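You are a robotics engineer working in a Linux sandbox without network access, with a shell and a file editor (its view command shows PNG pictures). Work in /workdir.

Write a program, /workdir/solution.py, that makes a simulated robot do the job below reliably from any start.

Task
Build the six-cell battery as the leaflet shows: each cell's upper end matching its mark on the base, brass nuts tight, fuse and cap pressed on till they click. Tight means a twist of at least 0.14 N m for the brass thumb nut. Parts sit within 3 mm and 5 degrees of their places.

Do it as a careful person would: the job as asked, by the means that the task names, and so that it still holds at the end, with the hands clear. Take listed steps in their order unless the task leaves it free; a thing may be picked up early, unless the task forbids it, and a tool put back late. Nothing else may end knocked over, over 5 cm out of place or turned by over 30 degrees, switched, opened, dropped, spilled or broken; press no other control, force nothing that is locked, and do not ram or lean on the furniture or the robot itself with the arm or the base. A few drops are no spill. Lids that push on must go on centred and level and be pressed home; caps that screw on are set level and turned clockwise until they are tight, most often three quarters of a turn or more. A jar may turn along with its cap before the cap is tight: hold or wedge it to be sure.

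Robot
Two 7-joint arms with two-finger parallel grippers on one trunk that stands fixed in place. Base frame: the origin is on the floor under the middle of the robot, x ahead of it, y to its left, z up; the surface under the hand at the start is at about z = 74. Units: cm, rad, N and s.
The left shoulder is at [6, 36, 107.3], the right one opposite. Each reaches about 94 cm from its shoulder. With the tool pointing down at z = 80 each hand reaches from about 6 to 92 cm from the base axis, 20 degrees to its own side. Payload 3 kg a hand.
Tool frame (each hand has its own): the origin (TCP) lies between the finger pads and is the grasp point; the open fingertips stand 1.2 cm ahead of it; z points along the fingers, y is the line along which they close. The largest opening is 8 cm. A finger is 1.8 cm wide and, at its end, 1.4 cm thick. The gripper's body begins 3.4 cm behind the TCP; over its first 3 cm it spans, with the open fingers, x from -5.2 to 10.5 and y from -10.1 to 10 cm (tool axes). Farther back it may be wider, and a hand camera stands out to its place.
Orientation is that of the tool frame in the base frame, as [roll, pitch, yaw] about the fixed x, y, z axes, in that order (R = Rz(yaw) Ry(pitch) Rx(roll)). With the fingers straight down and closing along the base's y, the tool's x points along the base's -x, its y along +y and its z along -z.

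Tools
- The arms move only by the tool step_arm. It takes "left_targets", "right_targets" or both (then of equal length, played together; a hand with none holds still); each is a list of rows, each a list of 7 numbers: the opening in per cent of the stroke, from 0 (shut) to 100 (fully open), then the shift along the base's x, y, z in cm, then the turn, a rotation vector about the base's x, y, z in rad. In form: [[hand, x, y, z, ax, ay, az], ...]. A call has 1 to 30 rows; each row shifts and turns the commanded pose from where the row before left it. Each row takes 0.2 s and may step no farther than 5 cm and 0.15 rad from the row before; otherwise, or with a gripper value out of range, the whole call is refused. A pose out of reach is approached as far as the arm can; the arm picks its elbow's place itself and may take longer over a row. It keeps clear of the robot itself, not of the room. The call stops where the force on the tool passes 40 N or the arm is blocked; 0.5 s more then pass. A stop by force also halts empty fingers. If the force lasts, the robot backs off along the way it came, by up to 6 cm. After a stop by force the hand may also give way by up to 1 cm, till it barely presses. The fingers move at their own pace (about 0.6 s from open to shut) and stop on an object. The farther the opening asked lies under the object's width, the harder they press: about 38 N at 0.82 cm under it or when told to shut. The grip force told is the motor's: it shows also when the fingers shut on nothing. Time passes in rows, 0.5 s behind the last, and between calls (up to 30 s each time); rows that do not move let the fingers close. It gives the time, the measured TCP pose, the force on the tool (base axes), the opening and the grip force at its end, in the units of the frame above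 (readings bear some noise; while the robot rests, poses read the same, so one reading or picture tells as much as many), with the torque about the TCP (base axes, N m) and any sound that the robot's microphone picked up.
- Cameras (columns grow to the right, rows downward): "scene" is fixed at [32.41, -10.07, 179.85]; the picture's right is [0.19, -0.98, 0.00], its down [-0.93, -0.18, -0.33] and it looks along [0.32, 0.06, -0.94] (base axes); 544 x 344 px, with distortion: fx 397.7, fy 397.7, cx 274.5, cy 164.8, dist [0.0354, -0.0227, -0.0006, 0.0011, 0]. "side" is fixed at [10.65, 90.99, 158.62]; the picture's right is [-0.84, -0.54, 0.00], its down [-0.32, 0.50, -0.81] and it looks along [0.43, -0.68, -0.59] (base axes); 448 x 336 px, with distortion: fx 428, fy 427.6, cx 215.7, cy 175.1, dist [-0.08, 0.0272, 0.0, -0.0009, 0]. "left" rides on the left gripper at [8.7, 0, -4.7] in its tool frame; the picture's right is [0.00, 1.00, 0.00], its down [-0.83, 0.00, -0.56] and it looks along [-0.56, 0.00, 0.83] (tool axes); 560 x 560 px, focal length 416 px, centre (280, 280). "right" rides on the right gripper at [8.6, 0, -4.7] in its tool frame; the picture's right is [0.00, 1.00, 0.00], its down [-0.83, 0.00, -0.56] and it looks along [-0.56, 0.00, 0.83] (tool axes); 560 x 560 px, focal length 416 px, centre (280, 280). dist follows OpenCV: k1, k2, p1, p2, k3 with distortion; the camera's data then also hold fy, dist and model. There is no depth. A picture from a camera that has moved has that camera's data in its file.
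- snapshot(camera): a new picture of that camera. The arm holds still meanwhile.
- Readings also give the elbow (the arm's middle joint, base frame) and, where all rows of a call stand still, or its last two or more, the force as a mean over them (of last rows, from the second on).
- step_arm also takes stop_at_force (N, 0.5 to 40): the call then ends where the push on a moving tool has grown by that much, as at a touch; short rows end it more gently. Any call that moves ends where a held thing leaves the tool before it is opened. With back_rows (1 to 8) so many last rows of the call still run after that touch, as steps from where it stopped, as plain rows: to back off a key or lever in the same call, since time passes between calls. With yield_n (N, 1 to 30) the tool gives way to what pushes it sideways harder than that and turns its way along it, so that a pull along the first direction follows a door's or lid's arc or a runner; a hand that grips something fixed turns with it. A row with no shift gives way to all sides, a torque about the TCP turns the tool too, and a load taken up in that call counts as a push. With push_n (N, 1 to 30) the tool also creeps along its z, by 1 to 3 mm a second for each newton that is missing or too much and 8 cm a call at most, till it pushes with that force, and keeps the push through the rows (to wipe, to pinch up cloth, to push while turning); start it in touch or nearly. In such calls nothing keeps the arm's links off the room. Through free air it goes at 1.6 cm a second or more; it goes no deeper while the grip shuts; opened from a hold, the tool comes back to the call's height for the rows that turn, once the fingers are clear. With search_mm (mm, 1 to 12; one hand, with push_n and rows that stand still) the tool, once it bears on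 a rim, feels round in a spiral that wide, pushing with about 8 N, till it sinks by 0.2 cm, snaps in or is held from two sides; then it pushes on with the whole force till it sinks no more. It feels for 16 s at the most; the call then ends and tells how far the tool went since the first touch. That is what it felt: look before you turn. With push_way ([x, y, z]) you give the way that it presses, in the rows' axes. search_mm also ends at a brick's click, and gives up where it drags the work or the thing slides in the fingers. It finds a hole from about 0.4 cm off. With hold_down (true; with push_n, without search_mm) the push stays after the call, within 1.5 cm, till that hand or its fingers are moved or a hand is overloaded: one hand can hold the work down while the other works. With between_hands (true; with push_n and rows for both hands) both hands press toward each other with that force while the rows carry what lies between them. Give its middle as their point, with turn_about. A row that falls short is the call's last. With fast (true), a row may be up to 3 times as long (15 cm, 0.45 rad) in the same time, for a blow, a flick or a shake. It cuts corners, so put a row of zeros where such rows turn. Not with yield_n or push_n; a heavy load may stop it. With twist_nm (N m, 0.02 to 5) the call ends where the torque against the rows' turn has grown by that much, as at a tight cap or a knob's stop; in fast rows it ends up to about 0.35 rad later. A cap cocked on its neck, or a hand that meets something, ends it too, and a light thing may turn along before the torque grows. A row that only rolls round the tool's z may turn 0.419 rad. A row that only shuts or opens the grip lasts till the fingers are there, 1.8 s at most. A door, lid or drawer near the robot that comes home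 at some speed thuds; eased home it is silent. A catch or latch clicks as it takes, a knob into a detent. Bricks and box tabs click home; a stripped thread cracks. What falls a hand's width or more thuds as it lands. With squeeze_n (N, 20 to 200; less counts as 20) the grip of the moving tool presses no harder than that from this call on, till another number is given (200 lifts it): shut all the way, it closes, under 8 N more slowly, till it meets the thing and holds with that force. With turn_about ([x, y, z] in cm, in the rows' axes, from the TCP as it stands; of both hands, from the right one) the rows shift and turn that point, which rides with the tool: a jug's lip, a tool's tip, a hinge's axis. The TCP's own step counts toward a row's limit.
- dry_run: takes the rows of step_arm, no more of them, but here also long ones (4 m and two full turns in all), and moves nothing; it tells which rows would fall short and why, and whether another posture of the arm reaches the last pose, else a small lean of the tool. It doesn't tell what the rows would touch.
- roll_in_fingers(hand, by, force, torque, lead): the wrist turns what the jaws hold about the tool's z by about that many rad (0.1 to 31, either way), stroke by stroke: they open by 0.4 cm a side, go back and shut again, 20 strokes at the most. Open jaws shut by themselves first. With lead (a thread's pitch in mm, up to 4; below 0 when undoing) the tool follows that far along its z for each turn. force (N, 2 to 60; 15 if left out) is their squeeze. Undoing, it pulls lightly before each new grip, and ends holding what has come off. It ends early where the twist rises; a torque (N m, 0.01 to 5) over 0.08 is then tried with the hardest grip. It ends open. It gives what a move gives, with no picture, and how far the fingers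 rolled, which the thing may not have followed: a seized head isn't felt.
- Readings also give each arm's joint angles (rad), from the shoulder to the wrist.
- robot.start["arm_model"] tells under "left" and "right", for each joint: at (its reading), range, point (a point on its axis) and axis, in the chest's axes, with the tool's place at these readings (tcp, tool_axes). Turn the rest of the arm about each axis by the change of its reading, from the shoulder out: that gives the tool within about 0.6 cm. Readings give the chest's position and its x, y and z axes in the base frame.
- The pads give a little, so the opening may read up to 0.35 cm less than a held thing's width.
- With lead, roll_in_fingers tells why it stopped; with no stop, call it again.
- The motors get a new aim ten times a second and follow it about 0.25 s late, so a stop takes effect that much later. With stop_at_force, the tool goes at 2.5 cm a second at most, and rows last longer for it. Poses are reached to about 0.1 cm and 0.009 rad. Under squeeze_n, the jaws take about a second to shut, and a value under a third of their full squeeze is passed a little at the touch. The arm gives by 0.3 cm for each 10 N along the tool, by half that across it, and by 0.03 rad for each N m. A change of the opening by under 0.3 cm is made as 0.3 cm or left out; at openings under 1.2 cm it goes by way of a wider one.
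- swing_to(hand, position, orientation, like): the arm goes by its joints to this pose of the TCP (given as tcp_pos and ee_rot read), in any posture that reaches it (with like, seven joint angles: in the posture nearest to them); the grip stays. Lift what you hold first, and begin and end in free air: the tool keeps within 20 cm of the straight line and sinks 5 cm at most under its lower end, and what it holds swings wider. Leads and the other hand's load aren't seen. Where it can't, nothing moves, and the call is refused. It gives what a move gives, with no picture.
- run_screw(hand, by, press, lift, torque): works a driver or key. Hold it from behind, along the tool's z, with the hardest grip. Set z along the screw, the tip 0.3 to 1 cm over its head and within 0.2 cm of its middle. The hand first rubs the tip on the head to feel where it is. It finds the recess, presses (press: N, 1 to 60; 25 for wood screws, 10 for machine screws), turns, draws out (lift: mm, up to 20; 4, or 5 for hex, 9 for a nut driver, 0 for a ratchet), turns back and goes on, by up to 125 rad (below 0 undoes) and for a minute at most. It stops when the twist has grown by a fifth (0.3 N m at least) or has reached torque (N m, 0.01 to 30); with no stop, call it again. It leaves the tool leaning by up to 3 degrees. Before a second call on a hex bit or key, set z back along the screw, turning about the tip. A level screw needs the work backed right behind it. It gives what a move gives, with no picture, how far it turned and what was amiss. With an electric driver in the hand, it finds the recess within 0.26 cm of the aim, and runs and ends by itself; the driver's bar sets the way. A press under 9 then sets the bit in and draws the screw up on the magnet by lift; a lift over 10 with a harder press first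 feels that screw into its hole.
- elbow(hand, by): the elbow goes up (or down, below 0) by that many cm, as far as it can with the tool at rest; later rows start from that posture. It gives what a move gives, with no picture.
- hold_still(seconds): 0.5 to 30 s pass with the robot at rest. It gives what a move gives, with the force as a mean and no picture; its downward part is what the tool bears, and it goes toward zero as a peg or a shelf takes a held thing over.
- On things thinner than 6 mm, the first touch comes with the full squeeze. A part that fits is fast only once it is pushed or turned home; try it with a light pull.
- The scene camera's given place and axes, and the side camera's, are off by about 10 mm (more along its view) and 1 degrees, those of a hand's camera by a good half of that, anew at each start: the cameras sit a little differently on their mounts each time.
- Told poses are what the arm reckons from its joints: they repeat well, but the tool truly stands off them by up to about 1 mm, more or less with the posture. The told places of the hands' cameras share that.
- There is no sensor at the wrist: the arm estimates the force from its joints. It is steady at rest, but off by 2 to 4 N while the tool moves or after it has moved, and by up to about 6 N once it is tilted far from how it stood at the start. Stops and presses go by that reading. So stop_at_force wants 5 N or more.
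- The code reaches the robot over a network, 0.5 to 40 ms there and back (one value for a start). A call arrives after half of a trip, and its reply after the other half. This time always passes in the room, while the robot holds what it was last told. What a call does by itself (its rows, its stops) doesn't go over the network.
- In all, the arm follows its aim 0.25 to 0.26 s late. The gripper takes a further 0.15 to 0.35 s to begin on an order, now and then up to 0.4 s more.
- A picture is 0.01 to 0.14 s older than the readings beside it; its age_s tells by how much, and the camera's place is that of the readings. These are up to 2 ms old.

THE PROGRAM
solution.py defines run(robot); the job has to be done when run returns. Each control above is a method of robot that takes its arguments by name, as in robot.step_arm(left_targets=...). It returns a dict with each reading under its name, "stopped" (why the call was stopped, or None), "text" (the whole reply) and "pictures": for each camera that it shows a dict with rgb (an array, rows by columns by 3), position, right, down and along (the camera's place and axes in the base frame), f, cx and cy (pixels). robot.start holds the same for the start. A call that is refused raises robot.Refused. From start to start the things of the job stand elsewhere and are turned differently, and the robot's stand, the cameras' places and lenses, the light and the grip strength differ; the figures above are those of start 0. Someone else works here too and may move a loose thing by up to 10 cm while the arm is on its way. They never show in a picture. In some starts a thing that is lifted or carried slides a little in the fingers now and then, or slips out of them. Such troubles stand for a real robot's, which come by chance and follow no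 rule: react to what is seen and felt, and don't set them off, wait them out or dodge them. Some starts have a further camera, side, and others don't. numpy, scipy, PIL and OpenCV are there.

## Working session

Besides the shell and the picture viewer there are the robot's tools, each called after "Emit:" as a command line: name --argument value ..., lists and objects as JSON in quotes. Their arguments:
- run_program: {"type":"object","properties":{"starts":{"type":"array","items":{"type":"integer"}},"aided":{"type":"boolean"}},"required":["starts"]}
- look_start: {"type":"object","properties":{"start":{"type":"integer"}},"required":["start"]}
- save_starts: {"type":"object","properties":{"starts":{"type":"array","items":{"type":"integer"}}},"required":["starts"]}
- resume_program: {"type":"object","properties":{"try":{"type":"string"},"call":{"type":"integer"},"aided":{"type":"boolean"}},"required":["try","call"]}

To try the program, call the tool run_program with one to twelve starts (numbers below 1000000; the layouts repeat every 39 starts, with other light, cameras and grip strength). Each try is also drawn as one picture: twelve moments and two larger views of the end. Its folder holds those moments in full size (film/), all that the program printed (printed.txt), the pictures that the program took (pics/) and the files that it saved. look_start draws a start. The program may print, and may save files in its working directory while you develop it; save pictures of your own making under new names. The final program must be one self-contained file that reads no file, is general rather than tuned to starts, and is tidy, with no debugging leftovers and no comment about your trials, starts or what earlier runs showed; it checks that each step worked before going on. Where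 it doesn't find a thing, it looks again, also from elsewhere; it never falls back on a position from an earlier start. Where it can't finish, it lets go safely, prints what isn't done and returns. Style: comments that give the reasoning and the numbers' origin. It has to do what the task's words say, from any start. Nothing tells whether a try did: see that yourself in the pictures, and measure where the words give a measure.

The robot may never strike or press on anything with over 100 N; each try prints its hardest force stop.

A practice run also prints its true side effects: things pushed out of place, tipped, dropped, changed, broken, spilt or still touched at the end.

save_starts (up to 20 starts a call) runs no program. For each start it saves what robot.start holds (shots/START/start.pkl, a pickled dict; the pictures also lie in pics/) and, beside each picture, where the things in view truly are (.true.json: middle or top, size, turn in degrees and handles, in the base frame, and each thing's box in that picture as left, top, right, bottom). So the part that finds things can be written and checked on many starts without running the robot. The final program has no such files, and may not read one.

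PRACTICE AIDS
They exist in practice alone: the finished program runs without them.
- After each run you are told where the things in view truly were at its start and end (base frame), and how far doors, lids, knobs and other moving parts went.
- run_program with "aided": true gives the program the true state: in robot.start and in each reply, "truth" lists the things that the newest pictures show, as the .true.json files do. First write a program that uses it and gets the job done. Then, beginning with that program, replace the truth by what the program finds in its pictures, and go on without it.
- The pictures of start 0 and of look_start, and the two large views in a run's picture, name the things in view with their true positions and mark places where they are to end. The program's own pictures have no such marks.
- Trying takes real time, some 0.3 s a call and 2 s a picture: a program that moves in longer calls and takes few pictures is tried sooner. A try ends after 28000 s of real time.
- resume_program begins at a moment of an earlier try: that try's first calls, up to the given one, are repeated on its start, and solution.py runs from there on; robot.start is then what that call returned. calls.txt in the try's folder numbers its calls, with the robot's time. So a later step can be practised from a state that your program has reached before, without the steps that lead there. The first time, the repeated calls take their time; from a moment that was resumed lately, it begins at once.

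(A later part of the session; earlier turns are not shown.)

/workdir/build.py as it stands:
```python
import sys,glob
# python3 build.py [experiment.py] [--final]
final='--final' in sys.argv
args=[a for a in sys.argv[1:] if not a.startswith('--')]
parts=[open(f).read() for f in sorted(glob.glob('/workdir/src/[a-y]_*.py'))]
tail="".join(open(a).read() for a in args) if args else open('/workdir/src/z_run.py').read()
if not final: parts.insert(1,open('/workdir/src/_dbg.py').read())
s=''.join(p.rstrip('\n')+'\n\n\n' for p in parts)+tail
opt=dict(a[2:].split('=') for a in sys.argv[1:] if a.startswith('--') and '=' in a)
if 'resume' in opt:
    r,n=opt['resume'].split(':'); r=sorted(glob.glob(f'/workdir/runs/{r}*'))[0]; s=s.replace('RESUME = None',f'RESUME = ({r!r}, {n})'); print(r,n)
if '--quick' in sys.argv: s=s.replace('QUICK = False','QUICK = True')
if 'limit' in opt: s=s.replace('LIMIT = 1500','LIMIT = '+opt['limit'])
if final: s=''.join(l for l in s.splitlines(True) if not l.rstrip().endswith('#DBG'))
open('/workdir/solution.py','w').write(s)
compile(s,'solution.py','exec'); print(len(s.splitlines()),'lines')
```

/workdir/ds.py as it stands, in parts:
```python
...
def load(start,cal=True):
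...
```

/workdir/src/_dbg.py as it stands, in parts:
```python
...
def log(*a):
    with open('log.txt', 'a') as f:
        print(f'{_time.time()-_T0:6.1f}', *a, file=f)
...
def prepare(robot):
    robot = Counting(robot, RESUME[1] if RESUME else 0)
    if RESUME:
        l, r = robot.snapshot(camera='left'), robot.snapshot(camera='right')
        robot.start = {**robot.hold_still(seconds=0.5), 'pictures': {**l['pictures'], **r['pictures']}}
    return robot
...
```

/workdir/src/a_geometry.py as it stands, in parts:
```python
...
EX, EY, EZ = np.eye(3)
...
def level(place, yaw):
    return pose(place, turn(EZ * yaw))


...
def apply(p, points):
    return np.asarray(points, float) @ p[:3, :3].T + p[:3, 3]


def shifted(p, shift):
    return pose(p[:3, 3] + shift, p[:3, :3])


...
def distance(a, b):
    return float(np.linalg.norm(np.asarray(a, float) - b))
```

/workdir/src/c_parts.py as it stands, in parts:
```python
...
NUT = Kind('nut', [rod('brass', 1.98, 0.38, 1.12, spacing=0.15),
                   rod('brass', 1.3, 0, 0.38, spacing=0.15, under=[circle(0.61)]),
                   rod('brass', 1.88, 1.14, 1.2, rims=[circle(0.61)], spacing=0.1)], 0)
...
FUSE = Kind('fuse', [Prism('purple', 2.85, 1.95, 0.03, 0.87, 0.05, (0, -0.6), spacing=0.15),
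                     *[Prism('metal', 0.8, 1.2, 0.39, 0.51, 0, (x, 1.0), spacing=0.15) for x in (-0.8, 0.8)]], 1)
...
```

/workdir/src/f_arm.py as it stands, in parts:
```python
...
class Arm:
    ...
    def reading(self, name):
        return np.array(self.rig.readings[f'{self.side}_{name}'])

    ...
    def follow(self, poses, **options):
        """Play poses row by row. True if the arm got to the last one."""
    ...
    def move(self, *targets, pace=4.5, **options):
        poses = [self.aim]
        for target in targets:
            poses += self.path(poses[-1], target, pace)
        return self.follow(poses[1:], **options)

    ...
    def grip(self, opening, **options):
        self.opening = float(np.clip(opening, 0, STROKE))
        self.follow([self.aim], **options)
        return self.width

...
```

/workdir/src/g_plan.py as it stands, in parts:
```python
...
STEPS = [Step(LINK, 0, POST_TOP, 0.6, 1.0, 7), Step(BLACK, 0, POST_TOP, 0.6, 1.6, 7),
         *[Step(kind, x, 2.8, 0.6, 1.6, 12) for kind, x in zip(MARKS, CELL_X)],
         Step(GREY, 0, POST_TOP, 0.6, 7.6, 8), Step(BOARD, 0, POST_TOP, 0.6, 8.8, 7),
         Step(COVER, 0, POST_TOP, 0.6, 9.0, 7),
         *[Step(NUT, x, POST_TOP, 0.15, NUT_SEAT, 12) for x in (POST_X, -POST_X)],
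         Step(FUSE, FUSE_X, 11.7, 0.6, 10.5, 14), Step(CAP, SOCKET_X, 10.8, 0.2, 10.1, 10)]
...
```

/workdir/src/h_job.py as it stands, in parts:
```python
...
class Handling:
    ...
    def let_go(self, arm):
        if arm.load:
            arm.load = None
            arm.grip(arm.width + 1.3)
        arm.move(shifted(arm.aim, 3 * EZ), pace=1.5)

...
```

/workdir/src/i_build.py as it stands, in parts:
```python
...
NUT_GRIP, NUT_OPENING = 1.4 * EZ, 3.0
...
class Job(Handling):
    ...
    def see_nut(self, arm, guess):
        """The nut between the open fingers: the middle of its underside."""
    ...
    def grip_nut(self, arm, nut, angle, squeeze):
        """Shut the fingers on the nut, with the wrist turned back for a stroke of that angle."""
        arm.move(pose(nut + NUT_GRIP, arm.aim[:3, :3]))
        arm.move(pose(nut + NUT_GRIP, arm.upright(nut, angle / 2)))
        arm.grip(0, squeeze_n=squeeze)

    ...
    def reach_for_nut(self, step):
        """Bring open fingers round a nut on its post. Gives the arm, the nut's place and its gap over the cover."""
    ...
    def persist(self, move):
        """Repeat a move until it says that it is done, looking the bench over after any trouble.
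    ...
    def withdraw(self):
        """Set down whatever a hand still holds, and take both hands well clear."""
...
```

```bash
cd /workdir && python3 - <<'EOF'
import json,glob
f=glob.glob('shots/0/pics/*scene*.true.json')[0]
j=json.load(open(f))
for k,v in j.items():
    if isinstance(v,list) and v and isinstance(v[0],dict):
        for t in v:
            if 'nut' in t['name'] or 'battery base' in t['name']: print(t)
    else: print(k,v)
EOF
grep -n "STROKE\| NUT \|TRUTH\|twist" runs/051_start223/log.txt | tail -62 | cut -c1-260 | sed 's/J\[.*\] |/|/' | grep -v "^[0-9]*: *[0-9.]* *NUT" | head -50
```

```text
time_s 0.0
{'name': 'battery base', 'centre': [73.3, -0.9, 79.4], 'size': [19.2, 5.2, 10.8], 'yaw': -91.0, 'tilt': 0, 'foot_top_z': [74.0, 84.8], 'box': [234, 129, 303, 164]}
{'name': 'brass thumb nut', 'centre': [60.7, -19.7, 74.6], 'size': [2.0, 2.0, 1.2], 'yaw': -132.0, 'tilt': 0, 'foot_top_z': [74.0, 75.2], 'box': [325, 199, 332, 207]}
{'name': 'brass thumb nut', 'centre': [60.4, 2.8, 74.6], 'size': [2.0, 2.0, 1.2], 'yaw': 81.0, 'tilt': 0, 'foot_top_z': [74.0, 75.2], 'box': [243, 186, 250, 194]}
1212:1040.8     +step_arm {'right_targets': 5, 'twist_nm': 0.22} t=1063.5 R[67.78, -13.93, 85.52] F[-1.2, -1.4, 2.6] w1.87 | 
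1213:1040.8 STROKE 0.7 True 0.7 37.8
1217:1045.2 TRUTH base[70.2, -6.1, 79.4]y-106t0 nut[72.5, 1.8, 84.7]y-80t0 nut[67.9, -14.0, 84.6]y159t0
1222:1073.0     +step_arm {'right_targets': 13, 'twist_nm': 0.3} t=1078.2 R[67.58, -14.07, 85.36] F[-2.3, -0.9, -0.6] w1.91 | 
1223:1073.0 STROKE 5.03 True -1.25 18.7
1231:1085.7     +step_arm {'right_targets': 5, 'twist_nm': 0.22} t=1086.7 R[67.44, -14.22, 85.47] F[0.5, -0.1, 1.4] w1.87 | stopped in row 2 (right hand): the torque grew by the amount asked; the commanded pose is now the
1232:1085.7 STROKE 0.7 False 0.08 37.9
1236:1089.5 TRUTH base[70.7, -6.6, 79.4]y-112t0 nut[73.7, 1.0, 84.7]y-86t0 nut[67.6, -14.2, 84.6]y106t0
1241:1097.8     +step_arm {'right_targets': 5, 'twist_nm': 0.22} t=1092.0 R[67.48, -14.15, 85.51] F[0.1, -0.3, 0.0] w1.87 | stopped in row 3 (right hand): the torque grew by the amount asked; the commanded pose is now the
1242:1097.8 STROKE 0.7 False 0.11 38.0
1246:1101.0 TRUTH base[70.7, -6.6, 79.4]y-112t0 nut[73.7, 1.0, 84.7]y-86t0 nut[67.6, -14.2, 84.6]y104t0
1254:1105.2 TRUTH base[70.7, -6.6, 79.4]y-112t0 link strip[70.7, -6.6, 75.3]y-112t0 black cell holder[70.7, -6.5, 76.2]y-112t0 grey cell holder[70.7, -6.5, 82.2]y68t0 contact board[70.7, -6.5, 83.8]y-112t0 cover[70.7, -6.5, 83.5]y-112t0 cell[71.2, -5.4, 79.1]y
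1327:1173.6     +step_arm {'right_targets': 2, 'twist_nm': 0.3} t=1180.8 R[73.6, 1.05, 85.56] F[-1.8, -2.5, 2.9] w1.91 | 
1328:1173.6 STROKE 0.53 True 0.53 18.2
1347:1197.2     +step_arm {'right_targets': 9, 'twist_nm': 0.3} t=1199.9 R[67.39, -14.18, 85.37] F[-1.2, 0.1, -0.8] w1.91 | 
1348:1197.2 STROKE 3.54 True -2.74 17.5
1356:1209.1     +step_arm {'right_targets': 5, 'twist_nm': 0.22} t=1207.5 R[67.3, -14.12, 85.41] F[1.0, 0.3, -0.1] w1.87 | stopped in row 3 (right hand): the torque grew by the amount asked; the commanded pose is now the 
1357:1209.1 STROKE 0.7 False 0.18 37.8
1361:1211.5 TRUTH base[70.6, -6.7, 79.4]y-114t0 nut[73.9, 0.8, 84.7]y-118t0 nut[67.3, -14.2, 84.6]y100t0
1366:1220.5     +step_arm {'right_targets': 5, 'twist_nm': 0.22} t=1213.0 R[67.22, -14.2, 85.54] F[-0.3, 0.7, 1.6] w1.87 | stopped in row 3 (right hand): the torque grew by the amount asked; the commanded pose is now the 
1367:1220.5 STROKE 0.7 False 0.21 38.5
1371:1223.9 TRUTH base[70.6, -6.7, 79.4]y-114t0 nut[73.9, 0.8, 84.7]y-118t0 nut[67.3, -14.2, 84.6]y98t0
1393:1245.4     +step_arm {'right_targets': 10, 'twist_nm': 0.3} t=1233.1 R[73.89, 0.84, 85.48] F[-0.2, -0.8, -0.6] w1.91 | 
1394:1245.4 STROKE 3.74 True -2.55 17.0
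1402:1264.2     +step_arm {'right_targets': 10, 'twist_nm': 0.3} t=1246.1 R[73.89, 0.87, 85.44] F[0.5, -0.6, -0.1] w1.91 | stopped in row 6 (right hand): the torque grew by the amount asked; the commanded pose is now the 
1403:1264.2 STROKE 3.74 False 1.94 19.2
1411:1274.8     +step_arm {'right_targets': 5, 'twist_nm': 0.22} t=1251.7 R[73.84, 0.79, 85.43] F[-0.7, -0.6, 0.3] w1.87 | stopped in row 3 (right hand): the torque grew by the amount asked; the commanded pose is now the 
1412:1274.8 STROKE 0.7 False 0.29 38.3
1416:1277.1 TRUTH base[70.7, -6.7, 79.4]y-114t0 nut[74.0, 0.8, 84.6]y-76t0 nut[67.3, -14.2, 84.6]y98t0
1421:1284.2     +step_arm {'right_targets': 5, 'twist_nm': 0.22} t=1257.5 R[73.85, 0.79, 85.5] F[0.7, -1.1, -1.0] w1.87 | stopped in row 3 (right hand): the torque grew by the amount asked; the commanded pose is now the m
1422:1284.2 STROKE 0.7 False 0.29 38.2
1426:1286.5 TRUTH base[70.7, -6.7, 79.4]y-114t0 nut[74.0, 0.8, 84.6]y-77t0 nut[67.3, -14.2, 84.6]y98t0
1448:1302.1     +step_arm {'right_targets': 6, 'twist_nm': 0.3} t=1275.6 R[67.21, -14.25, 85.4] F[-1.0, 0.8, -0.5] w1.91 | 
1449:1302.1 STROKE 2.39 True 2.39 17.7
1457:1311.4     +step_arm {'right_targets': 5, 'twist_nm': 0.22} t=1282.7 R[67.11, -14.29, 85.44] F[1.9, 1.4, -0.3] w1.87 | stopped in row 2 (right hand): the torque grew by the amount asked; the commanded pose is now the
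1458:1311.4 STROKE 0.7 False 0.18 37.8
1462:1314.2 TRUTH base[70.7, -6.9, 79.4]y-115t0 nut[74.2, 0.5, 84.6]y-79t0 nut[67.2, -14.3, 84.6]y97t0
1467:1321.8     +step_arm {'right_targets': 5, 'twist_nm': 0.22} t=1288.6 R[67.06, -14.35, 85.54] F[0.1, 0.3, -1.5] w1.87 | stopped in row 3 (right hand): the torque grew by the amount asked; the commanded pose is now the
1468:1321.8 STROKE 0.7 False 0.23 38.1
1472:1324.3 TRUTH base[70.7, -6.9, 79.4]y-115t0 nut[74.2, 0.5, 84.6]y-79t0 nut[67.2, -14.3, 84.6]y97t0
```

```bash
cd /workdir && python3 tmp/tight.py 047 049; grep -n "def let_go" -A22 src/h_job.py
```

```text
047:122 35.4 |A s!2/ !18/9 |B s!7/ !22/15 |A s~40/ s!25/ !2/0
047:127 23.9 |A s!40/ !13/13 |B s~40/ s~41/ s!5/ ~40/1 s~40/ s~40/ |A s~40/ s!5/ !7/2
047:144 35.8 |A s!25/ !15/17 |B s~40/ s!9/ !20/15 |A s!13/ !12/-1
047:146 39.5 |A s~40/ s~41/ s~40/ s!10/ !9/0 |B s!10/ !21/0 |A s!10/ !12/2
047:149 27.8 |A s!30/ !3/3 |B s!8/ !9/5 |A s!6/ ~40/0 s!7/
047:150 41.7 |A s~40/ s!16/ !6/-6 |B s!30/ ~40/40 s!10/ |A s!6/ !6/-1
047:151 44.8 |A s~40/ s~40/ s!29/ !2/-3 |B s!16/ ~40/34 s!19/ |A s!4/ !6/0
047:153 36.8 |A s~40/ s!22/ !6/-2 |B s~40/ s~40/ s~40/ s!7/ !8/0 |A s!20/ ~40/0 s!26/
047:156 28.6 |A s~40/ s!7/ !5/2 |B s!5/ !8/3 |A s!39/ !9/0
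047:157 27.8 |A s!13/ !18/5 |B s!16/ !12/0 |A s!1/ ~40/0 s!2/
047:158 36.8 |A s!13/ !31/19 |B s!13/ !14/1 |A s!5/ !6/1
047:159 25.8 |A s~40/ s~40/ s~40/ s!5/ ~40/2 s~40/ s!12/ !21/2 |B s~40/ s!19/ !18/0 |A s~40/ s~40/ s!11/ !24/0
049:201 29.1 |A s!7/ !10/3 |B s!12/ ~40/28 s!21/ |A s!13/ !10/0
049:212 27.1 |A s~40/ s~40/ s~40/ s!14/ !11/-3 |B s~40/ s!2/ !22/0 |A s!7/ !6/0
049:213 27.7 |A s!10/ !10/2 |B s!10/ !23/14 |A s~40/ s~40/ s~40/ s!11/ !11/0 |B s!21/ !24/2 |A s!17/ ~40/1 s~40/ s!20/
049:214 31.8 |A s~40/ s~40/ s!13/ !14/1 |B s!18/ !9/-2 |A s!10/ ~40/19 s!7/
049:215 37.2 |A s!12/ !11/1 |B s!5/ ~40/39 s~40/ s!13/ |A s!16/ !13/0
049:216 26.1 |A s~40/ s!40/ ~40/2 s!5/ |B s!5/ !3/-1 |A s!8/ !8/0
049:217 25.5 |A s~40/ s!5/ !22/11 |B s!4/ !16/1 |A s!23/ !19/0
049:218 34.6 |A s~40/ s~40/ s!19/ !26/8 s!7/ !7/0 |B s!21/ !9/6 |A s!11/ !14/0
049:219 41.7 |A s~40/ s~40/ s~41/ s!3/ !6/-2 |B s!3/ !11/2 |A s!4/ !14/7
049:220 25.0 |A s!9/ !3/-4 |B s~40/ s!15/ !19/2 |A s!38/ ~40/0 s~40/ s~40/ s!10/
049:221 26.3 |A s~40/ s~40/ s~40/ s!9/ ~40/1 s~40/ |B s~40/ s!17/ !22/1 |A s!17/ !16/0
049:222 32.1 |A s~40/ s~40/ s!5/ !21/18 |B s!9/ !12/5 |A s!8/ !14/0
352:    def let_go(self, arm):
353-        if arm.load:
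354-            arm.load = None
355-            arm.grip(arm.width + 1.3)
356-        arm.move(shifted(arm.aim, 3 * EZ), pace=1.5)
357-
358-    def set_down(self, arm, tool):
359-        part = arm.load
360-        self.go(arm, tool)
361-        if part is not self.bench.battery:
362-            # It may have slid on the way. Then the tool stops that much higher; a swing needs a new plan.
363-            before = arm.held
364-            self.measure_load(arm)
365-            if part.kind in CELLS and np.linalg.norm(difference(before, arm.held)[3:]) > 5 * DEG:
366-                return
367-            low = [apply(tool @ held, part.kind.corners)[:, 2].min() for held in (before, arm.held)]
368-            tool = shifted(tool, max(low[0] - low[1], 0) * EZ)
369-        arm.move(shifted(tool, 0.05 * EZ), pace=0.5, stop_at_force=6)
370-        part.pose = part.kind.flat(arm.pose @ arm.held, TABLE)
371-        part.inspected = False
372-        log('DOWN', part.kind.name, part.pose[:3, 3], round(yaw_of(part.pose) / DEG))  #DBG
373-        if part is not self.bench.battery:
374-            self.bench.loose.append(part)
```

```bash
cd /workdir && cat > exp/torque2.py <<'EOF'
def run(robot):
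    robot = prepare(robot)
    job = Job(robot)
    job.persist(job.place_base)
    job.persist(job.clear_site)
    for step in STEPS:
        if step.kind is FUSE: break
        job.persist(job.advance)
    job.persist(job.tighten_nuts)
    def yaws(step):
        r = robot.snapshot(camera='scene')['truth']
        place = apply(job.bench.battery.pose, (step.x, 0, 10.6))
        b = [t for t in r if 'battery base' in t['name']]
        n = sorted([t for t in r if 'brass' in t['name']], key=lambda t: distance(np.array(t['centre']), place))
        return np.array([b[0]['yaw'] if b else np.nan, n[0]['yaw'] if n and distance(np.array(n[0]['centre']), place) < 6 else np.nan])
    first, second = [s for s in STEPS if s.kind is NUT]
    for step, plan in ((second, 'hhhsshh'), (first, 'hhhsshh'), (second, 'hhsffh'), (first, 'hhsffh')):
        arm, nut, gap = job.reach_for_nut(step)
        for kind in plan:
            angle, pace = dict(h=(0.7, 0.14), s=(0.5, 0.02), f=(0.8, 0.41))[kind]
            job.grip_nut(arm, nut, 0, 200)
            arm.move(shifted(arm.aim, -0.12 * EZ))
            y0, t0, job.rig.heard = yaws(step), arm.reading('wrist_torque')[2], ''
            count = int(angle / pace) + 1
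            free = arm.follow([arm.aim @ level((0, 0, 0), angle * (k + 1) / count) for k in range(count)], twist_nm=0.8)
            t1, g = arm.reading('wrist_torque')[2], arm.reading('gripper_force')
            y1 = yaws(step)
            arm.grip(NUT_OPENING)
            t2 = arm.reading('wrist_torque')[2]
            d = (y0 - y1 + 180) % 360 - 180
            log('TQ', step.x, kind, free, 'base', d[0], 'nut', d[1] - d[0], 'torque', round(t1 - t0, 2), round(t1 - t2, 2), 'grip', g, 'CRACK' * ('crack' in job.rig.heard))
            nut = job.see_nut(arm, nut)
        job.let_go(arm)
    job.withdraw()
EOF
python3 build.py exp/torque2.py --limit=9000
```

```text
2558 lines
```

Emit:
run_program --starts '[227,228,151,217,220,222,144,149]' --aided true

```text
start 227: the program ran to its end; ended at 1335 s after 1200 calls; force stops 0; side effects: none; picture: runs/052_start227/film.png
truly, at the start (base frame, cm): battery base middle [58.9, 4.8, 79.4], turned -102.0 degrees; link strip middle [57.0, 26.4, 75.7], turned -88.0 degrees; black cell holder middle [69.0, 26.7, 76.0], turned -88.0 degrees; grey cell holder middle [39.2, 17.0, 74.6], turned -8.0 degrees; contact board middle [75.5, 32.3, 76.3], turned -103.0 degrees; battery cover middle [62.8, 32.2, 75.8], turned 99.0 degrees; lithium cell middle [67.2, -7.8, 77.5], turned -179.0 degrees; lithium cell middle [70.2, -18.8, 78.1], turned -90.0 degrees; lithium cell middle [68.2, -29.5, 77.5], turned -92.0 degrees; lithium cell middle [75.4, -13.6, 78.1], turned -90.0 degrees; lithium cell middle [66.7, 9.4, 77.5], turned -66.0 degrees; lithium cell middle [70.2, -24.0, 78.1], turned -90.0 degrees; brass thumb nut middle [57.8, -29.1, 74.8], turned -80.0 degrees; brass thumb nut middle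 [43.3, 1.0, 74.6], turned 177.0 degrees; purple fuse middle [44.3, -17.5, 74.4], turned 150.0 degrees; red socket cap middle [48.2, 2.9, 74.8], turned -25.0 degrees
truly, at the end (base frame, cm): battery base middle [58.9, 4.6, 79.4], turned -108.0 degrees; link strip middle [58.9, 4.5, 75.3], turned -108.0 degrees; black cell holder middle [58.9, 4.6, 76.2], turned -108.0 degrees; grey cell holder middle [58.9, 4.6, 82.2], turned -108.0 degrees; contact board middle [58.9, 4.6, 83.8], turned -109.0 degrees; battery cover middle [58.9, 4.6, 83.5], turned -109.0 degrees; lithium cell middle [59.3, 5.7, 79.1], turned 163.0 degrees; lithium cell middle [57.1, -1.1, 79.1], turned -78.0 degrees; lithium cell middle [60.9, 10.3, 79.1], turned -66.0 degrees; lithium cell middle [60.1, 8.0, 79.1], turned -78.0 degrees; lithium cell middle [57.8, 1.2, 79.1], turned -98.0 degrees; lithium cell middle [58.6, 3.5, 79.1], turned -78.0 degrees; brass thumb nut middle [61.5, 12.3, 84.6], turned 70.0 degrees; brass thumb nut middle [56.3, -3.2, 84.6], turned -106.0 degrees; purple fuse middle [44.3, -17.5, 74.4], turned 150.0 degrees; red socket cap middle [48.2, 2.9, 74.8], turned -25.0 degrees
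Looking again, as the fingers did not get hold of the nut.
Looking again, as the fingers met something beside the nut.

start 228: the program crashed; ended at 1056 s after 910 calls; force stops 0; side effects: none; picture: runs/052_start228/film.png
truly, at the start (base frame, cm): battery base middle [63.0, 0.0, 79.4], turned -90.0 degrees; link strip middle [45.3, -3.0, 74.3], turned 9.0 degrees; black cell holder middle [69.2, 6.1, 75.3], turned -92.0 degrees; grey cell holder middle [44.5, 18.3, 75.0], turned 15.0 degrees; contact board middle [75.7, 22.2, 76.4], turned -89.0 degrees; battery cover middle [53.8, 27.5, 75.7], turned -167.0 degrees; lithium cell middle [53.4, 2.8, 77.5], turned 159.0 degrees; lithium cell middle [71.3, -19.3, 78.1], turned -86.0 degrees; lithium cell middle [74.1, -7.1, 77.5], turned -179.0 degrees; lithium cell middle [76.1, -13.7, 78.1], turned -86.0 degrees; lithium cell middle [74.3, -1.3, 77.5], turned 169.0 degrees; lithium cell middle [71.6, -24.5, 78.1], turned -86.0 degrees; brass thumb nut middle [68.4, -32.1, 74.6], turned -142.0 degrees; brass thumb nut middle [39.0, -17.0, 74.6], turned 111.0 degrees; purple fuse middle [45.6, -17.2, 74.4], turned -168.0 degrees; red socket cap middle [41.8, -29.1, 74.8], turned -20.0 degrees
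truly, at the end (base frame, cm): battery base middle [55.5, 6.8, 79.4], turned -175.0 degrees; link strip middle [55.5, 6.8, 75.3], turned 5.0 degrees; black cell holder middle [55.6, 6.8, 76.2], turned -175.0 degrees; grey cell holder middle [55.6, 6.8, 82.2], turned 5.0 degrees; contact board middle [55.6, 6.8, 83.8], turned -175.0 degrees; battery cover middle [55.6, 6.8, 83.5], turned -175.0 degrees; lithium cell middle [61.6, 7.4, 79.1], turned 76.0 degrees; lithium cell middle [54.4, 6.7, 79.1], turned -141.0 degrees; lithium cell middle [56.8, 6.9, 79.1], turned 111.0 degrees; lithium cell middle [49.7, 6.2, 79.1], turned -141.0 degrees; lithium cell middle [52.0, 6.5, 79.1], turned 129.0 degrees; lithium cell middle [59.2, 7.1, 79.1], turned -141.0 degrees; brass thumb nut middle [47.4, 6.0, 84.6], turned -45.0 degrees; brass thumb nut middle [63.7, 7.5, 84.6], turned 0.0 degrees; purple fuse middle [45.6, -17.2, 74.4], turned -168.0 degrees; red socket cap middle [41.8, -29.1, 74.8], turned -20.0 degrees
Traceback (most recent call last):
  File "solution.py", line 2542, in run
    arm, nut, gap = job.reach_for_nut(step)
                    ~~~~~~~~~~~~~~~~~^^^^^^
  File "solution.py", line 2332, in reach_for_nut
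    where = self.seen_on(step)
  File "solution.py", line 2240, in seen_on
    self.locate(views, Part(kind, step.place(battery.pose, step.seat)).solids(), kind in (FUSE, CAP))
    ~~~~~~~~~~~^^^^^^^^^^^^^^^^^^^^^^^^^^^^^^^^^^^^^^^^^^^^^^^^^^^^^^^^^^^^^^^^^^^^^^^^^^^^^^^^^^^^^^
  File "solution.py", line 2156, in locate
    raise Trouble('the battery is no longer where it was')
<run_path>.Trouble: the battery is no longer where it was

start 151: the program crashed; ended at 1314 s after 1135 calls; force stops 0; side effects: none; picture: runs/052_start151/film.png
truly, at the start (base frame, cm): battery base middle [64.3, 15.4, 79.4], turned 0.0 degrees; link strip middle [58.2, 37.2, 75.7], turned -90.0 degrees; black cell holder middle [70.2, 37.2, 76.0], turned -90.0 degrees; grey cell holder middle [46.4, 21.0, 74.6], turned 94.0 degrees; contact board middle [76.2, 37.2, 76.4], turned -90.0 degrees; battery cover middle [64.2, 37.2, 75.9], turned -90.0 degrees; lithium cell middle [55.8, 22.4, 77.5], turned 76.0 degrees; lithium cell middle [69.2, -2.6, 78.1], turned -93.0 degrees; lithium cell middle [59.5, 7.6, 77.5], turned -121.0 degrees; lithium cell middle [74.7, 2.3, 78.1], turned -93.0 degrees; lithium cell middle [69.1, -14.7, 77.5], turned -165.0 degrees; lithium cell middle [68.9, -7.8, 78.1], turned -93.0 degrees; brass thumb nut middle [77.2, -16.4, 74.6], turned -100.0 degrees; brass thumb nut middle [35.8, 10.4, 74.6], turned -2.0 degrees; purple fuse middle [64.6, 22.2, 74.4], turned 126.0 degrees; red socket cap middle [52.7, -5.7, 75.4], turned 41.0 degrees
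truly, at the end (base frame, cm): battery base middle [39.9, 10.9, 79.4], turned -28.0 degrees; link strip middle [39.9, 10.8, 75.3], turned 152.0 degrees; black cell holder middle [39.8, 10.9, 76.2], turned 152.0 degrees; grey cell holder middle [39.8, 10.9, 82.2], turned -28.0 degrees; contact board middle [39.8, 10.9, 83.8], turned -28.0 degrees; battery cover middle [39.8, 10.9, 83.5], turned -28.0 degrees; lithium cell middle [38.8, 11.4, 79.1], turned -71.0 degrees; lithium cell middle [36.6, 12.6, 79.1], turned 134.0 degrees; lithium cell middle [34.5, 13.7, 79.1], turned 106.0 degrees; lithium cell middle [45.1, 8.1, 79.1], turned 134.0 degrees; lithium cell middle [43.0, 9.3, 79.1], turned 108.0 degrees; lithium cell middle [40.9, 10.4, 79.1], turned 164.0 degrees; brass thumb nut middle [47.1, 7.0, 84.6], turned -144.0 degrees; brass thumb nut middle [32.6, 14.7, 84.6], turned -26.0 degrees; purple fuse middle [64.6, 22.2, 74.4], turned 126.0 degrees; red socket cap middle [52.7, -5.7, 75.4], turned 41.0 degrees
Looking again, as the nut is not where it was.
Traceback (most recent call last):
  File "solution.py", line 2542, in run
    arm, nut, gap = job.reach_for_nut(step)
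                    ~~~~~~~~~~~~~~~~~^^^^^^
  File "solution.py", line 2332, in reach_for_nut
    where = self.seen_on(step)
  File "solution.py", line 2240, in seen_on
    self.locate(views, Part(kind, step.place(battery.pose, step.seat)).solids(), kind in (FUSE, CAP))
    ~~~~~~~~~~~^^^^^^^^^^^^^^^^^^^^^^^^^^^^^^^^^^^^^^^^^^^^^^^^^^^^^^^^^^^^^^^^^^^^^^^^^^^^^^^^^^^^^^
  File "solution.py", line 2156, in locate
    raise Trouble('the battery is no longer where it was')
<run_path>.Trouble: the battery is no longer where it was

start 217: the program ran to its end; ended at 1487 s after 1293 calls; force stops 0; side effects: none; picture: runs/052_start217/film.png
truly, at the start (base frame, cm): battery base middle [64.5, 4.9, 79.4], turned -172.0 degrees; link strip middle [56.2, 25.8, 75.7], turned -95.0 degrees; black cell holder middle [70.3, 27.0, 76.0], turned -92.0 degrees; grey cell holder middle [37.8, 18.0, 74.6], turned -31.0 degrees; contact board middle [78.0, 31.5, 76.3], turned -93.0 degrees; battery cover middle [64.3, 27.2, 75.9], turned -92.0 degrees; lithium cell middle [70.7, -28.7, 77.5], turned -180.0 degrees; lithium cell middle [68.6, -14.8, 78.1], turned -88.0 degrees; lithium cell middle [81.3, -18.9, 77.5], turned -143.0 degrees; lithium cell middle [73.6, -9.4, 78.1], turned -88.0 degrees; lithium cell middle [77.5, 10.8, 77.5], turned -1.0 degrees; lithium cell middle [68.7, -20.0, 78.1], turned -88.0 degrees; brass thumb nut middle [64.8, -2.4, 74.6], turned 64.0 degrees; brass thumb nut middle [48.7, 5.5, 74.6], turned 94.0 degrees; purple fuse middle [42.5, -22.7, 74.4], turned 5.0 degrees; red socket cap middle [50.0, 11.7, 74.8], turned -110.0 degrees
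truly, at the end (base frame, cm): battery base middle [59.0, 2.8, 79.4], turned -159.0 degrees; link strip middle [58.9, 2.8, 75.3], turned -159.0 degrees; black cell holder middle [59.0, 2.7, 76.2], turned -159.0 degrees; grey cell holder middle [59.0, 2.7, 82.2], turned -159.0 degrees; contact board middle [59.0, 2.8, 83.8], turned -159.0 degrees; battery cover middle [59.0, 2.7, 83.5], turned -159.0 degrees; lithium cell middle [64.6, 4.9, 79.1], turned 156.0 degrees; lithium cell middle [57.9, 2.3, 79.1], turned -125.0 degrees; lithium cell middle [60.2, 3.2, 79.1], turned 180.0 degrees; lithium cell middle [62.4, 4.1, 79.1], turned -127.0 degrees; lithium cell middle [55.7, 1.5, 79.1], turned -128.0 degrees; lithium cell middle [53.4, 0.6, 79.1], turned -125.0 degrees; brass thumb nut middle [66.6, 5.7, 84.6], turned 165.0 degrees; brass thumb nut middle [51.3, -0.1, 84.6], turned 118.0 degrees; purple fuse middle [42.5, -22.7, 74.4], turned 5.0 degrees; red socket cap middle [50.0, 11.7, 74.8], turned -110.0 degrees

start 220: the program ran to its end; ended at 1330 s after 1198 calls; force stops 0; side effects: none; picture: runs/052_start220/film.png
truly, at the start (base frame, cm): battery base middle [66.1, 0.5, 79.4], turned -88.0 degrees; link strip middle [57.3, 22.8, 75.7], turned -90.0 degrees; black cell holder middle [69.3, 22.9, 76.0], turned -90.0 degrees; grey cell holder middle [46.2, 28.9, 75.0], turned 58.0 degrees; contact board middle [75.3, 22.9, 76.4], turned -90.0 degrees; battery cover middle [41.8, 1.5, 74.5], turned -27.0 degrees; lithium cell middle [72.2, -33.2, 77.5], turned 73.0 degrees; lithium cell middle [68.9, -20.1, 78.1], turned -85.0 degrees; lithium cell middle [72.7, 6.9, 77.5], turned -123.0 degrees; lithium cell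 middle [73.6, -14.5, 78.1], turned -85.0 degrees; lithium cell middle [73.0, -5.6, 77.5], turned 97.0 degrees; lithium cell middle [69.4, -25.3, 78.1], turned -85.0 degrees; brass thumb nut middle [48.4, -31.0, 74.6], turned -169.0 degrees; brass thumb nut middle [57.6, -2.3, 74.6], turned -34.0 degrees; purple fuse middle [41.0, -8.0, 74.4], turned 16.0 degrees; red socket cap middle [83.4, -20.8, 74.8], turned 123.0 degrees
truly, at the end (base frame, cm): battery base middle [65.3, 1.2, 79.4], turned -106.0 degrees; link strip middle [65.3, 1.1, 75.3], turned -106.0 degrees; black cell holder middle [65.3, 1.2, 76.2], turned -106.0 degrees; grey cell holder middle [65.3, 1.2, 82.2], turned 74.0 degrees; contact board middle [65.3, 1.2, 83.8], turned -106.0 degrees; battery cover middle [65.3, 1.2, 83.5], turned -106.0 degrees; lithium cell middle [67.0, 7.0, 79.1], turned 108.0 degrees; lithium cell middle [66.3, 4.7, 79.1], turned -72.0 degrees; lithium cell middle [64.4, -2.2, 79.1], turned -170.0 degrees; lithium cell middle [63.7, -4.5, 79.1], turned -86.0 degrees; lithium cell middle [65.7, 2.4, 79.1], turned 110.0 degrees; lithium cell middle [65.0, 0.1, 79.1], turned -71.0 degrees; brass thumb nut middle [67.6, 9.0, 84.6], turned -91.0 degrees; brass thumb nut middle [63.0, -6.7, 84.6], turned 124.0 degrees; purple fuse middle [41.0, -8.0, 74.4], turned 16.0 degrees; red socket cap middle [83.4, -20.8, 74.8], turned 123.0 degrees
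Looking again, as the nut slipped out of the fingers.

start 222: the program crashed; ended at 1309 s after 1121 calls; force stops 0; side effects: none; picture: runs/052_start222/film.png
truly, at the start (base frame, cm): battery base middle [65.4, -0.8, 79.4], turned -68.0 degrees; link strip middle [53.7, -1.4, 74.3], turned 89.0 degrees; black cell holder middle [78.1, 29.8, 75.7], turned -173.0 degrees; grey cell holder middle [47.2, 19.7, 75.5], turned -55.0 degrees; contact board middle [75.0, 14.6, 76.4], turned 92.0 degrees; battery cover middle [63.1, 22.8, 75.9], turned -90.0 degrees; lithium cell middle [48.3, -13.0, 77.5], turned -114.0 degrees; lithium cell middle [67.9, -20.5, 78.1], turned -90.0 degrees; lithium cell middle [78.6, -21.0, 77.5], turned -91.0 degrees; lithium cell middle [73.1, -15.3, 78.1], turned -90.0 degrees; lithium cell middle [76.6, -6.3, 77.5], turned -107.0 degrees; lithium cell middle [67.9, -25.7, 78.1], turned -90.0 degrees; brass thumb nut middle [75.8, -1.4, 74.6], turned -139.0 degrees; brass thumb nut middle [62.1, -18.4, 75.2], turned 114.0 degrees; purple fuse middle [42.4, 7.4, 74.4], turned 93.0 degrees; red socket cap middle [40.0, -14.0, 74.8], turned 119.0 degrees
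truly, at the end (base frame, cm): battery base middle [62.3, -5.3, 79.4], turned -49.0 degrees; link strip middle [62.3, -5.2, 75.3], turned 131.0 degrees; black cell holder middle [62.3, -5.2, 76.2], turned 131.0 degrees; grey cell holder middle [62.3, -5.2, 82.2], turned -49.0 degrees; contact board middle [62.3, -5.2, 83.8], turned -49.0 degrees; battery cover middle [62.3, -5.2, 83.5], turned -49.0 degrees; lithium cell middle [58.4, -0.6, 79.1], turned -73.0 degrees; lithium cell middle [60.0, -2.4, 79.1], turned -17.0 degrees; lithium cell middle [64.7, -7.9, 79.1], turned -20.0 degrees; lithium cell middle [66.2, -9.7, 79.1], turned -19.0 degrees; lithium cell middle [61.5, -4.3, 79.1], turned -51.0 degrees; lithium cell middle [63.1, -6.1, 79.1], turned -19.0 degrees; brass thumb nut middle [67.6, -11.5, 84.6], turned -13.0 degrees; brass thumb nut middle [56.9, 1.0, 84.6], turned -106.0 degrees; purple fuse middle [42.4, 7.4, 74.4], turned 93.0 degrees; red socket cap middle [40.0, -14.0, 74.8], turned 119.0 degrees
Looking again, as the nut is not where it was.
Traceback (most recent call last):
  File "solution.py", line 2542, in run
    arm, nut, gap = job.reach_for_nut(step)
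                    ~~~~~~~~~~~~~~~~~^^^^^^
  File "solution.py", line 2332, in reach_for_nut
    where = self.seen_on(step)
  File "solution.py", line 2240, in seen_on
    self.locate(views, Part(kind, step.place(battery.pose, step.seat)).solids(), kind in (FUSE, CAP))
    ~~~~~~~~~~~^^^^^^^^^^^^^^^^^^^^^^^^^^^^^^^^^^^^^^^^^^^^^^^^^^^^^^^^^^^^^^^^^^^^^^^^^^^^^^^^^^^^^^
  File "solution.py", line 2156, in locate
    raise Trouble('the battery is no longer where it was')
<run_path>.Trouble: the battery is no longer where it was

start 144: the program crashed; ended at 1247 s after 1114 calls; force stops 0; side effects: none; picture: runs/052_start144/film.png
truly, at the start (base frame, cm): battery base middle [65.4, -0.8, 79.4], turned -68.0 degrees; link strip middle [53.7, -1.4, 74.3], turned 89.0 degrees; black cell holder middle [78.1, 29.8, 75.7], turned -173.0 degrees; grey cell holder middle [47.2, 19.7, 75.5], turned -55.0 degrees; contact board middle [75.0, 14.6, 76.4], turned 92.0 degrees; battery cover middle [63.1, 22.8, 75.9], turned -90.0 degrees; lithium cell middle [48.3, -13.0, 77.5], turned -114.0 degrees; lithium cell middle [67.9, -20.5, 78.1], turned -90.0 degrees; lithium cell middle [78.6, -21.0, 77.5], turned -91.0 degrees; lithium cell middle [73.1, -15.3, 78.1], turned -90.0 degrees; lithium cell middle [76.6, -6.3, 77.5], turned -107.0 degrees; lithium cell middle [67.9, -25.7, 78.1], turned -90.0 degrees; brass thumb nut middle [75.8, -1.4, 74.6], turned -139.0 degrees; brass thumb nut middle [62.1, -18.4, 75.2], turned 114.0 degrees; purple fuse middle [42.4, 7.4, 74.4], turned 93.0 degrees; red socket cap middle [40.0, -14.0, 74.8], turned 119.0 degrees
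truly, at the end (base frame, cm): battery base middle [61.9, -2.1, 79.4], turned -83.0 degrees; link strip middle [61.9, -2.1, 75.3], turned 97.0 degrees; black cell holder middle [61.9, -2.1, 76.2], turned 97.0 degrees; grey cell holder middle [61.9, -2.1, 82.2], turned -83.0 degrees; contact board middle [61.9, -2.1, 83.8], turned -83.0 degrees; battery cover middle [61.9, -2.1, 83.5], turned -83.0 degrees; lithium cell middle [61.8, -0.9, 79.1], turned -106.0 degrees; lithium cell middle [61.5, 1.5, 79.1], turned -52.0 degrees; lithium cell middle [62.4, -5.6, 79.1], turned -53.0 degrees; lithium cell middle [62.1, -3.2, 79.1], turned -53.0 degrees; lithium cell middle [61.1, 3.9, 79.1], turned -84.0 degrees; lithium cell middle [62.7, -8.0, 79.1], turned -53.0 degrees; brass thumb nut middle [62.9, -10.3, 84.6], turned -19.0 degrees; brass thumb nut middle [60.8, 6.0, 84.6], turned -86.0 degrees; purple fuse middle [42.4, 7.4, 74.4], turned 93.0 degrees; red socket cap middle [40.0, -14.0, 74.8], turned 119.0 degrees
Traceback (most recent call last):
  File "solution.py", line 2542, in run
    arm, nut, gap = job.reach_for_nut(step)
                    ~~~~~~~~~~~~~~~~~^^^^^^
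  File "solution.py", line 2332, in reach_for_nut
    where = self.seen_on(step)
  File "solution.py", line 2240, in seen_on
    self.locate(views, Part(kind, step.place(battery.pose, step.seat)).solids(), kind in (FUSE, CAP))
    ~~~~~~~~~~~^^^^^^^^^^^^^^^^^^^^^^^^^^^^^^^^^^^^^^^^^^^^^^^^^^^^^^^^^^^^^^^^^^^^^^^^^^^^^^^^^^^^^^
  File "solution.py", line 2156, in locate
    raise Trouble('the battery is no longer where it was')
<run_path>.Trouble: the battery is no longer where it was

start 149: the program ran to its end; ended at 1526 s after 1335 calls; force stops 0; side effects: none; picture: runs/052_start149/film.png
truly, at the start (base frame, cm): battery base middle [58.9, 4.8, 79.4], turned -102.0 degrees; link strip middle [57.0, 26.4, 75.7], turned -88.0 degrees; black cell holder middle [69.0, 26.7, 76.0], turned -88.0 degrees; grey cell holder middle [39.2, 17.0, 74.6], turned -8.0 degrees; contact board middle [75.5, 32.3, 76.3], turned -103.0 degrees; battery cover middle [62.8, 32.2, 75.8], turned 99.0 degrees; lithium cell middle [67.2, -7.8, 77.5], turned -179.0 degrees; lithium cell middle [70.2, -18.8, 78.1], turned -90.0 degrees; lithium cell middle [68.2, -29.5, 77.5], turned -92.0 degrees; lithium cell middle [75.4, -13.6, 78.1], turned -90.0 degrees; lithium cell middle [66.7, 9.4, 77.5], turned -66.0 degrees; lithium cell middle [70.2, -24.0, 78.1], turned -90.0 degrees; brass thumb nut middle [57.8, -29.1, 74.8], turned -80.0 degrees; brass thumb nut middle [43.3, 1.0, 74.6], turned 177.0 degrees; purple fuse middle [44.3, -17.5, 74.4], turned 150.0 degrees; red socket cap middle [48.2, 2.9, 74.8], turned -25.0 degrees
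truly, at the end (base frame, cm): battery base middle [58.8, 4.8, 79.4], turned -115.0 degrees; link strip middle [58.8, 4.7, 75.3], turned -115.0 degrees; black cell holder middle [58.9, 4.8, 76.2], turned -115.0 degrees; grey cell holder middle [58.8, 4.8, 82.2], turned -115.0 degrees; contact board middle [58.8, 4.8, 83.8], turned -115.0 degrees; battery cover middle [58.8, 4.8, 83.5], turned -115.0 degrees; lithium cell middle [59.4, 5.9, 79.1], turned 156.0 degrees; lithium cell middle [58.4, 3.7, 79.1], turned -85.0 degrees; lithium cell middle [61.4, 10.2, 79.1], turned -72.0 degrees; lithium cell middle [56.4, -0.7, 79.1], turned -84.0 degrees; lithium cell middle [57.4, 1.5, 79.1], turned -105.0 degrees; lithium cell middle [60.4, 8.1, 79.1], turned -83.0 degrees; brass thumb nut middle [55.3, -2.7, 84.6], turned -11.0 degrees; brass thumb nut middle [62.2, 12.2, 84.6], turned 5.0 degrees; purple fuse middle [44.3, -17.5, 74.4], turned 150.0 degrees; red socket cap middle [48.2, 2.9, 74.8], turned -25.0 degrees
Looking again, as the nut slipped out of the fingers.
Looking again, as the nut slipped out of the fingers.
```

```bash
cd /workdir && cp old/final_1.py solution.py; cat > tmp/tq.py <<'EOF'
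import glob,sys
for d in sorted(glob.glob('/workdir/runs/'+sys.argv[1]+'*')):
    last=None; out=''
    for l in open(d+'/log.txt'):
        w=l.split()
        if len(w)>3 and w[1]=='TQ':
            if w[2]!=last: out+='\n   '+w[2]+': '
            last=w[2]; g=w[13]
            out+=f"{w[3]}{'' if w[4]=='True' else '!'} b{float(w[6]):.0f} n{float(w[8]):.0f} t{w[11]} {' '.join(w[14:])}| "
    print(d[-12:],g,out)
EOF
python3 tmp/tq.py 052; python3 tmp/tight.py 052
```

```text
052_start144 36.4 
   -8.2: h b0 n20 t0.06 | h b0 n0 t-0.05 | h b0 n0 t-0.05 | s b0 n0 t0.13 | s b0 n0 t0.24 | h b1 n-1 t0.03 | h b0 n0 t0.05 | 
   8.2: h b0 n1 t-0.07 | h b1 n-1 t-0.09 | h b0 n1 t-0.02 | s b0 n0 t0.26 | s b0 n1 t0.22 | h b0 n0 t0.19 | h b0 n0 t0.23 | 
   -8.2: h b0 n0 t0.0 | h b19 n1 t0.07 | s b0 n0 t0.06 | f b0 n0 t0.29 | f b0 n0 t0.11 | h b0 n0 t0.13 | 
052_start149 28.2 
   -8.2: h b0 n1 t0.02 | h b0 n0 t-0.01 | h b0 n1 t0.05 | s b0 n1 t0.18 | s b0 n2 t0.15 | h b0 n0 t0.02 | h b0 n0 t0.12 | 
   8.2: h b0 n1 t0.16 | h b0 n1 t0.05 | h b0 n0 t0.07 | s b0 n1 t0.3 | s b0 n1 t0.12 | h b0 n0 t0.05 | h b0 n1 t0.13 | 
   -8.2: h b0 n1 t0.09 | h b0 n0 t0.23 | s b0 n1 t0.09 | f b0 n0 t0.11 | f b0 n0 t0.03 | h b0 n0 t0.09 | 
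   8.2: h b0 n0 t0.08 | h b1 n0 t0.08 | s b0 n1 t0.06 | f b1 n0 t0.01 | f b1 n-1 t0.06 | h b0 n0 t0.1 | 
052_start151 44.8 
   -8.2: h b1 n29 t0.13 | h b0 n4 t0.2 | h b0 n2 t0.16 | s b1 n1 t0.17 | s b0 n1 t0.18 | h b0 n0 t0.06 | h b0 n0 t0.06 | 
   8.2: h b0 n26 t0.38 | h b30 n0 t0.09 | h b29 n1 t0.08 | s b7 n2 t0.19 | s b2 n2 t0.17 | h b15 n1 t0.19 | h b1 n6 t0.11 | 
052_start217 26.2 
   -8.2: h b0 n1 t0.09 | h b0 n0 t0.11 | h b0 n1 t-0.03 | s b0 n1 t0.06 | s b0 n1 t0.11 | h b0 n0 t-0.05 | h b0 n1 t0.0 | 
   8.2: h b0 n0 t-0.08 | h b0 n0 t0.03 | h b0 n1 t0.04 | s b0 n1 t-0.06 | s b0 n1 t0.17 | h b0 n0 t0.05 | h b0 n0 t0.06 | 
   -8.2: h b0 n1 t-0.02 | h b0 n1 t-0.09 | s b0 n1 t0.13 | f b0 n0 t-0.18 | f b1 n0 t-0.08 | h b0 n0 t-0.07 | 
   8.2: h b0 n0 t0.05 | h b0 n0 t0.0 | s b0 n1 t0.22 | f b1 n-1 t0.01 | f b1 n0 t0.12 | h b0 n0 t0.13 | 
052_start220 25.2 
   -8.2: h b0 n7 t0.0 | h b0 n2 t0.04 | h b0 n0 t-0.11 | s b0 n1 t0.32 | s b1 n0 t0.21 | h b0 n0 t0.09 | h b0 n0 t0.21 | 
   8.2: h b0 n0 t0.09 | h b0 n0 t0.09 | h b0 n0 t0.01 | s b0 n1 t0.13 | s b0 n1 t0.19 | h b0 n0 t0.06 | h b0 n0 t0.04 | 
   -8.2: h b0 n0 t0.09 | h b0 n0 t0.02 | s b1 n2 t0.23 | f b0 n6 t0.26 | f b0 n1 t-0.02 | h b0 n0 t0.02 | 
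   8.2: h b0 n0 t0.24 | h b0 n0 t-0.08 | s b0 n0 t0.21 | f b0 n0 t0.0 | f b0 n0 t0.05 | h b0 n0 t0.08 | 
052_start222 31.8 
   -8.2: h b0 n1 t0.08 | h b0 n1 t0.09 | h b0 n1 t0.14 | s b0 n2 t0.2 | s b1 n0 t0.1 | h b1 n0 t0.1 | h b0 n0 t0.15 | 
   8.2: h b0 n0 t0.0 | h b13 n0 t0.1 | h b0 n0 t0.15 | s b0 n1 t-0.01 | s b0 n1 t0.06 | h b0 n1 t0.39 | h b0 n1 t0.04 | 
052_start227 41.5 
   -8.2: h b0 n18 t0.12 | h b1 n25 t0.24 | h b0 n12 t-0.03 | s b1 n1 t0.22 | s b0 n1 t0.14 | h b0 n1 t0.07 | h b1 n0 t0.15 | 
   8.2: h b0 n0 t0.07 | h b0 n1 t0.0 | h b0 n0 t-0.01 | s b0 n0 t0.19 | s b0 n1 t0.26 | h b0 n1 t0.06 | h b0 n0 t0.01 | 
   -8.2: h b1 n-1 t0.06 | h b0 n1 t0.13 | s b0 n1 t0.16 | f b0 n5 t-0.02 | f b0 n0 t-0.02 | h b0 n0 t0.17 | 
   8.2: h b0 n0 t0.02 | h b0 n1 t0.03 | s b0 n1 t0.16 | f b0 n0 t0.02 | f b0 n0 t-0.07 | h b0 n0 t0.01 | 
052_start228 45.3 
   -8.2: h b0 n31 t0.28 | h b12 n15 t0.19 | h b0 n1 t0.28 | s b15 n2 t0.15 | s b0 n2 t0.54 | h b23 n0 t0.19 | h b20 n0 t0.1 | 
052:144 36.3 |A s~40/ s!10/ !25/26 |B s!3/ !26/27 |A s!2/ !3/0
052:149 28.1 |A s!37/ ~41/40 s~40/ s~40/ s!4/ |B s!9/ !15/6 |A s~40/ s~40/ s!22/ !15/-4
052:151 45.1 |A s~40/ s!19/ !3/-1 |B s!21/ !11/16 |A !2/-6 !7/-3
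052:217 26.0 |A s~40/ s!8/ !7/1 |B s!17/ ~40/12 s!3/ |A s~40/ s~40/ s!7/ ~40/0 s!22/
052:220 24.6 |A s~40/ s!23/ ~40/12 s!28/ |B s!33/ ~40/36 s!3/ |A s~40/ s!3/ !24/0
052:222 31.6 |A s~40/ s~41/ s~40/ s!3/ !8/5 |B s!8/ ~40/8 s!2/ |A s!13/ !19/4
052:227 41.3 |A s~40/ s!18/ !2/-5 |B s!15/ !21/5 |A !15/0 !9/-1
052:228 44.5 |A s~40/ s~40/ s!37/ !9/9 |B s!31/ ~40/40 s!7/ |A !2/0 !2/1
```

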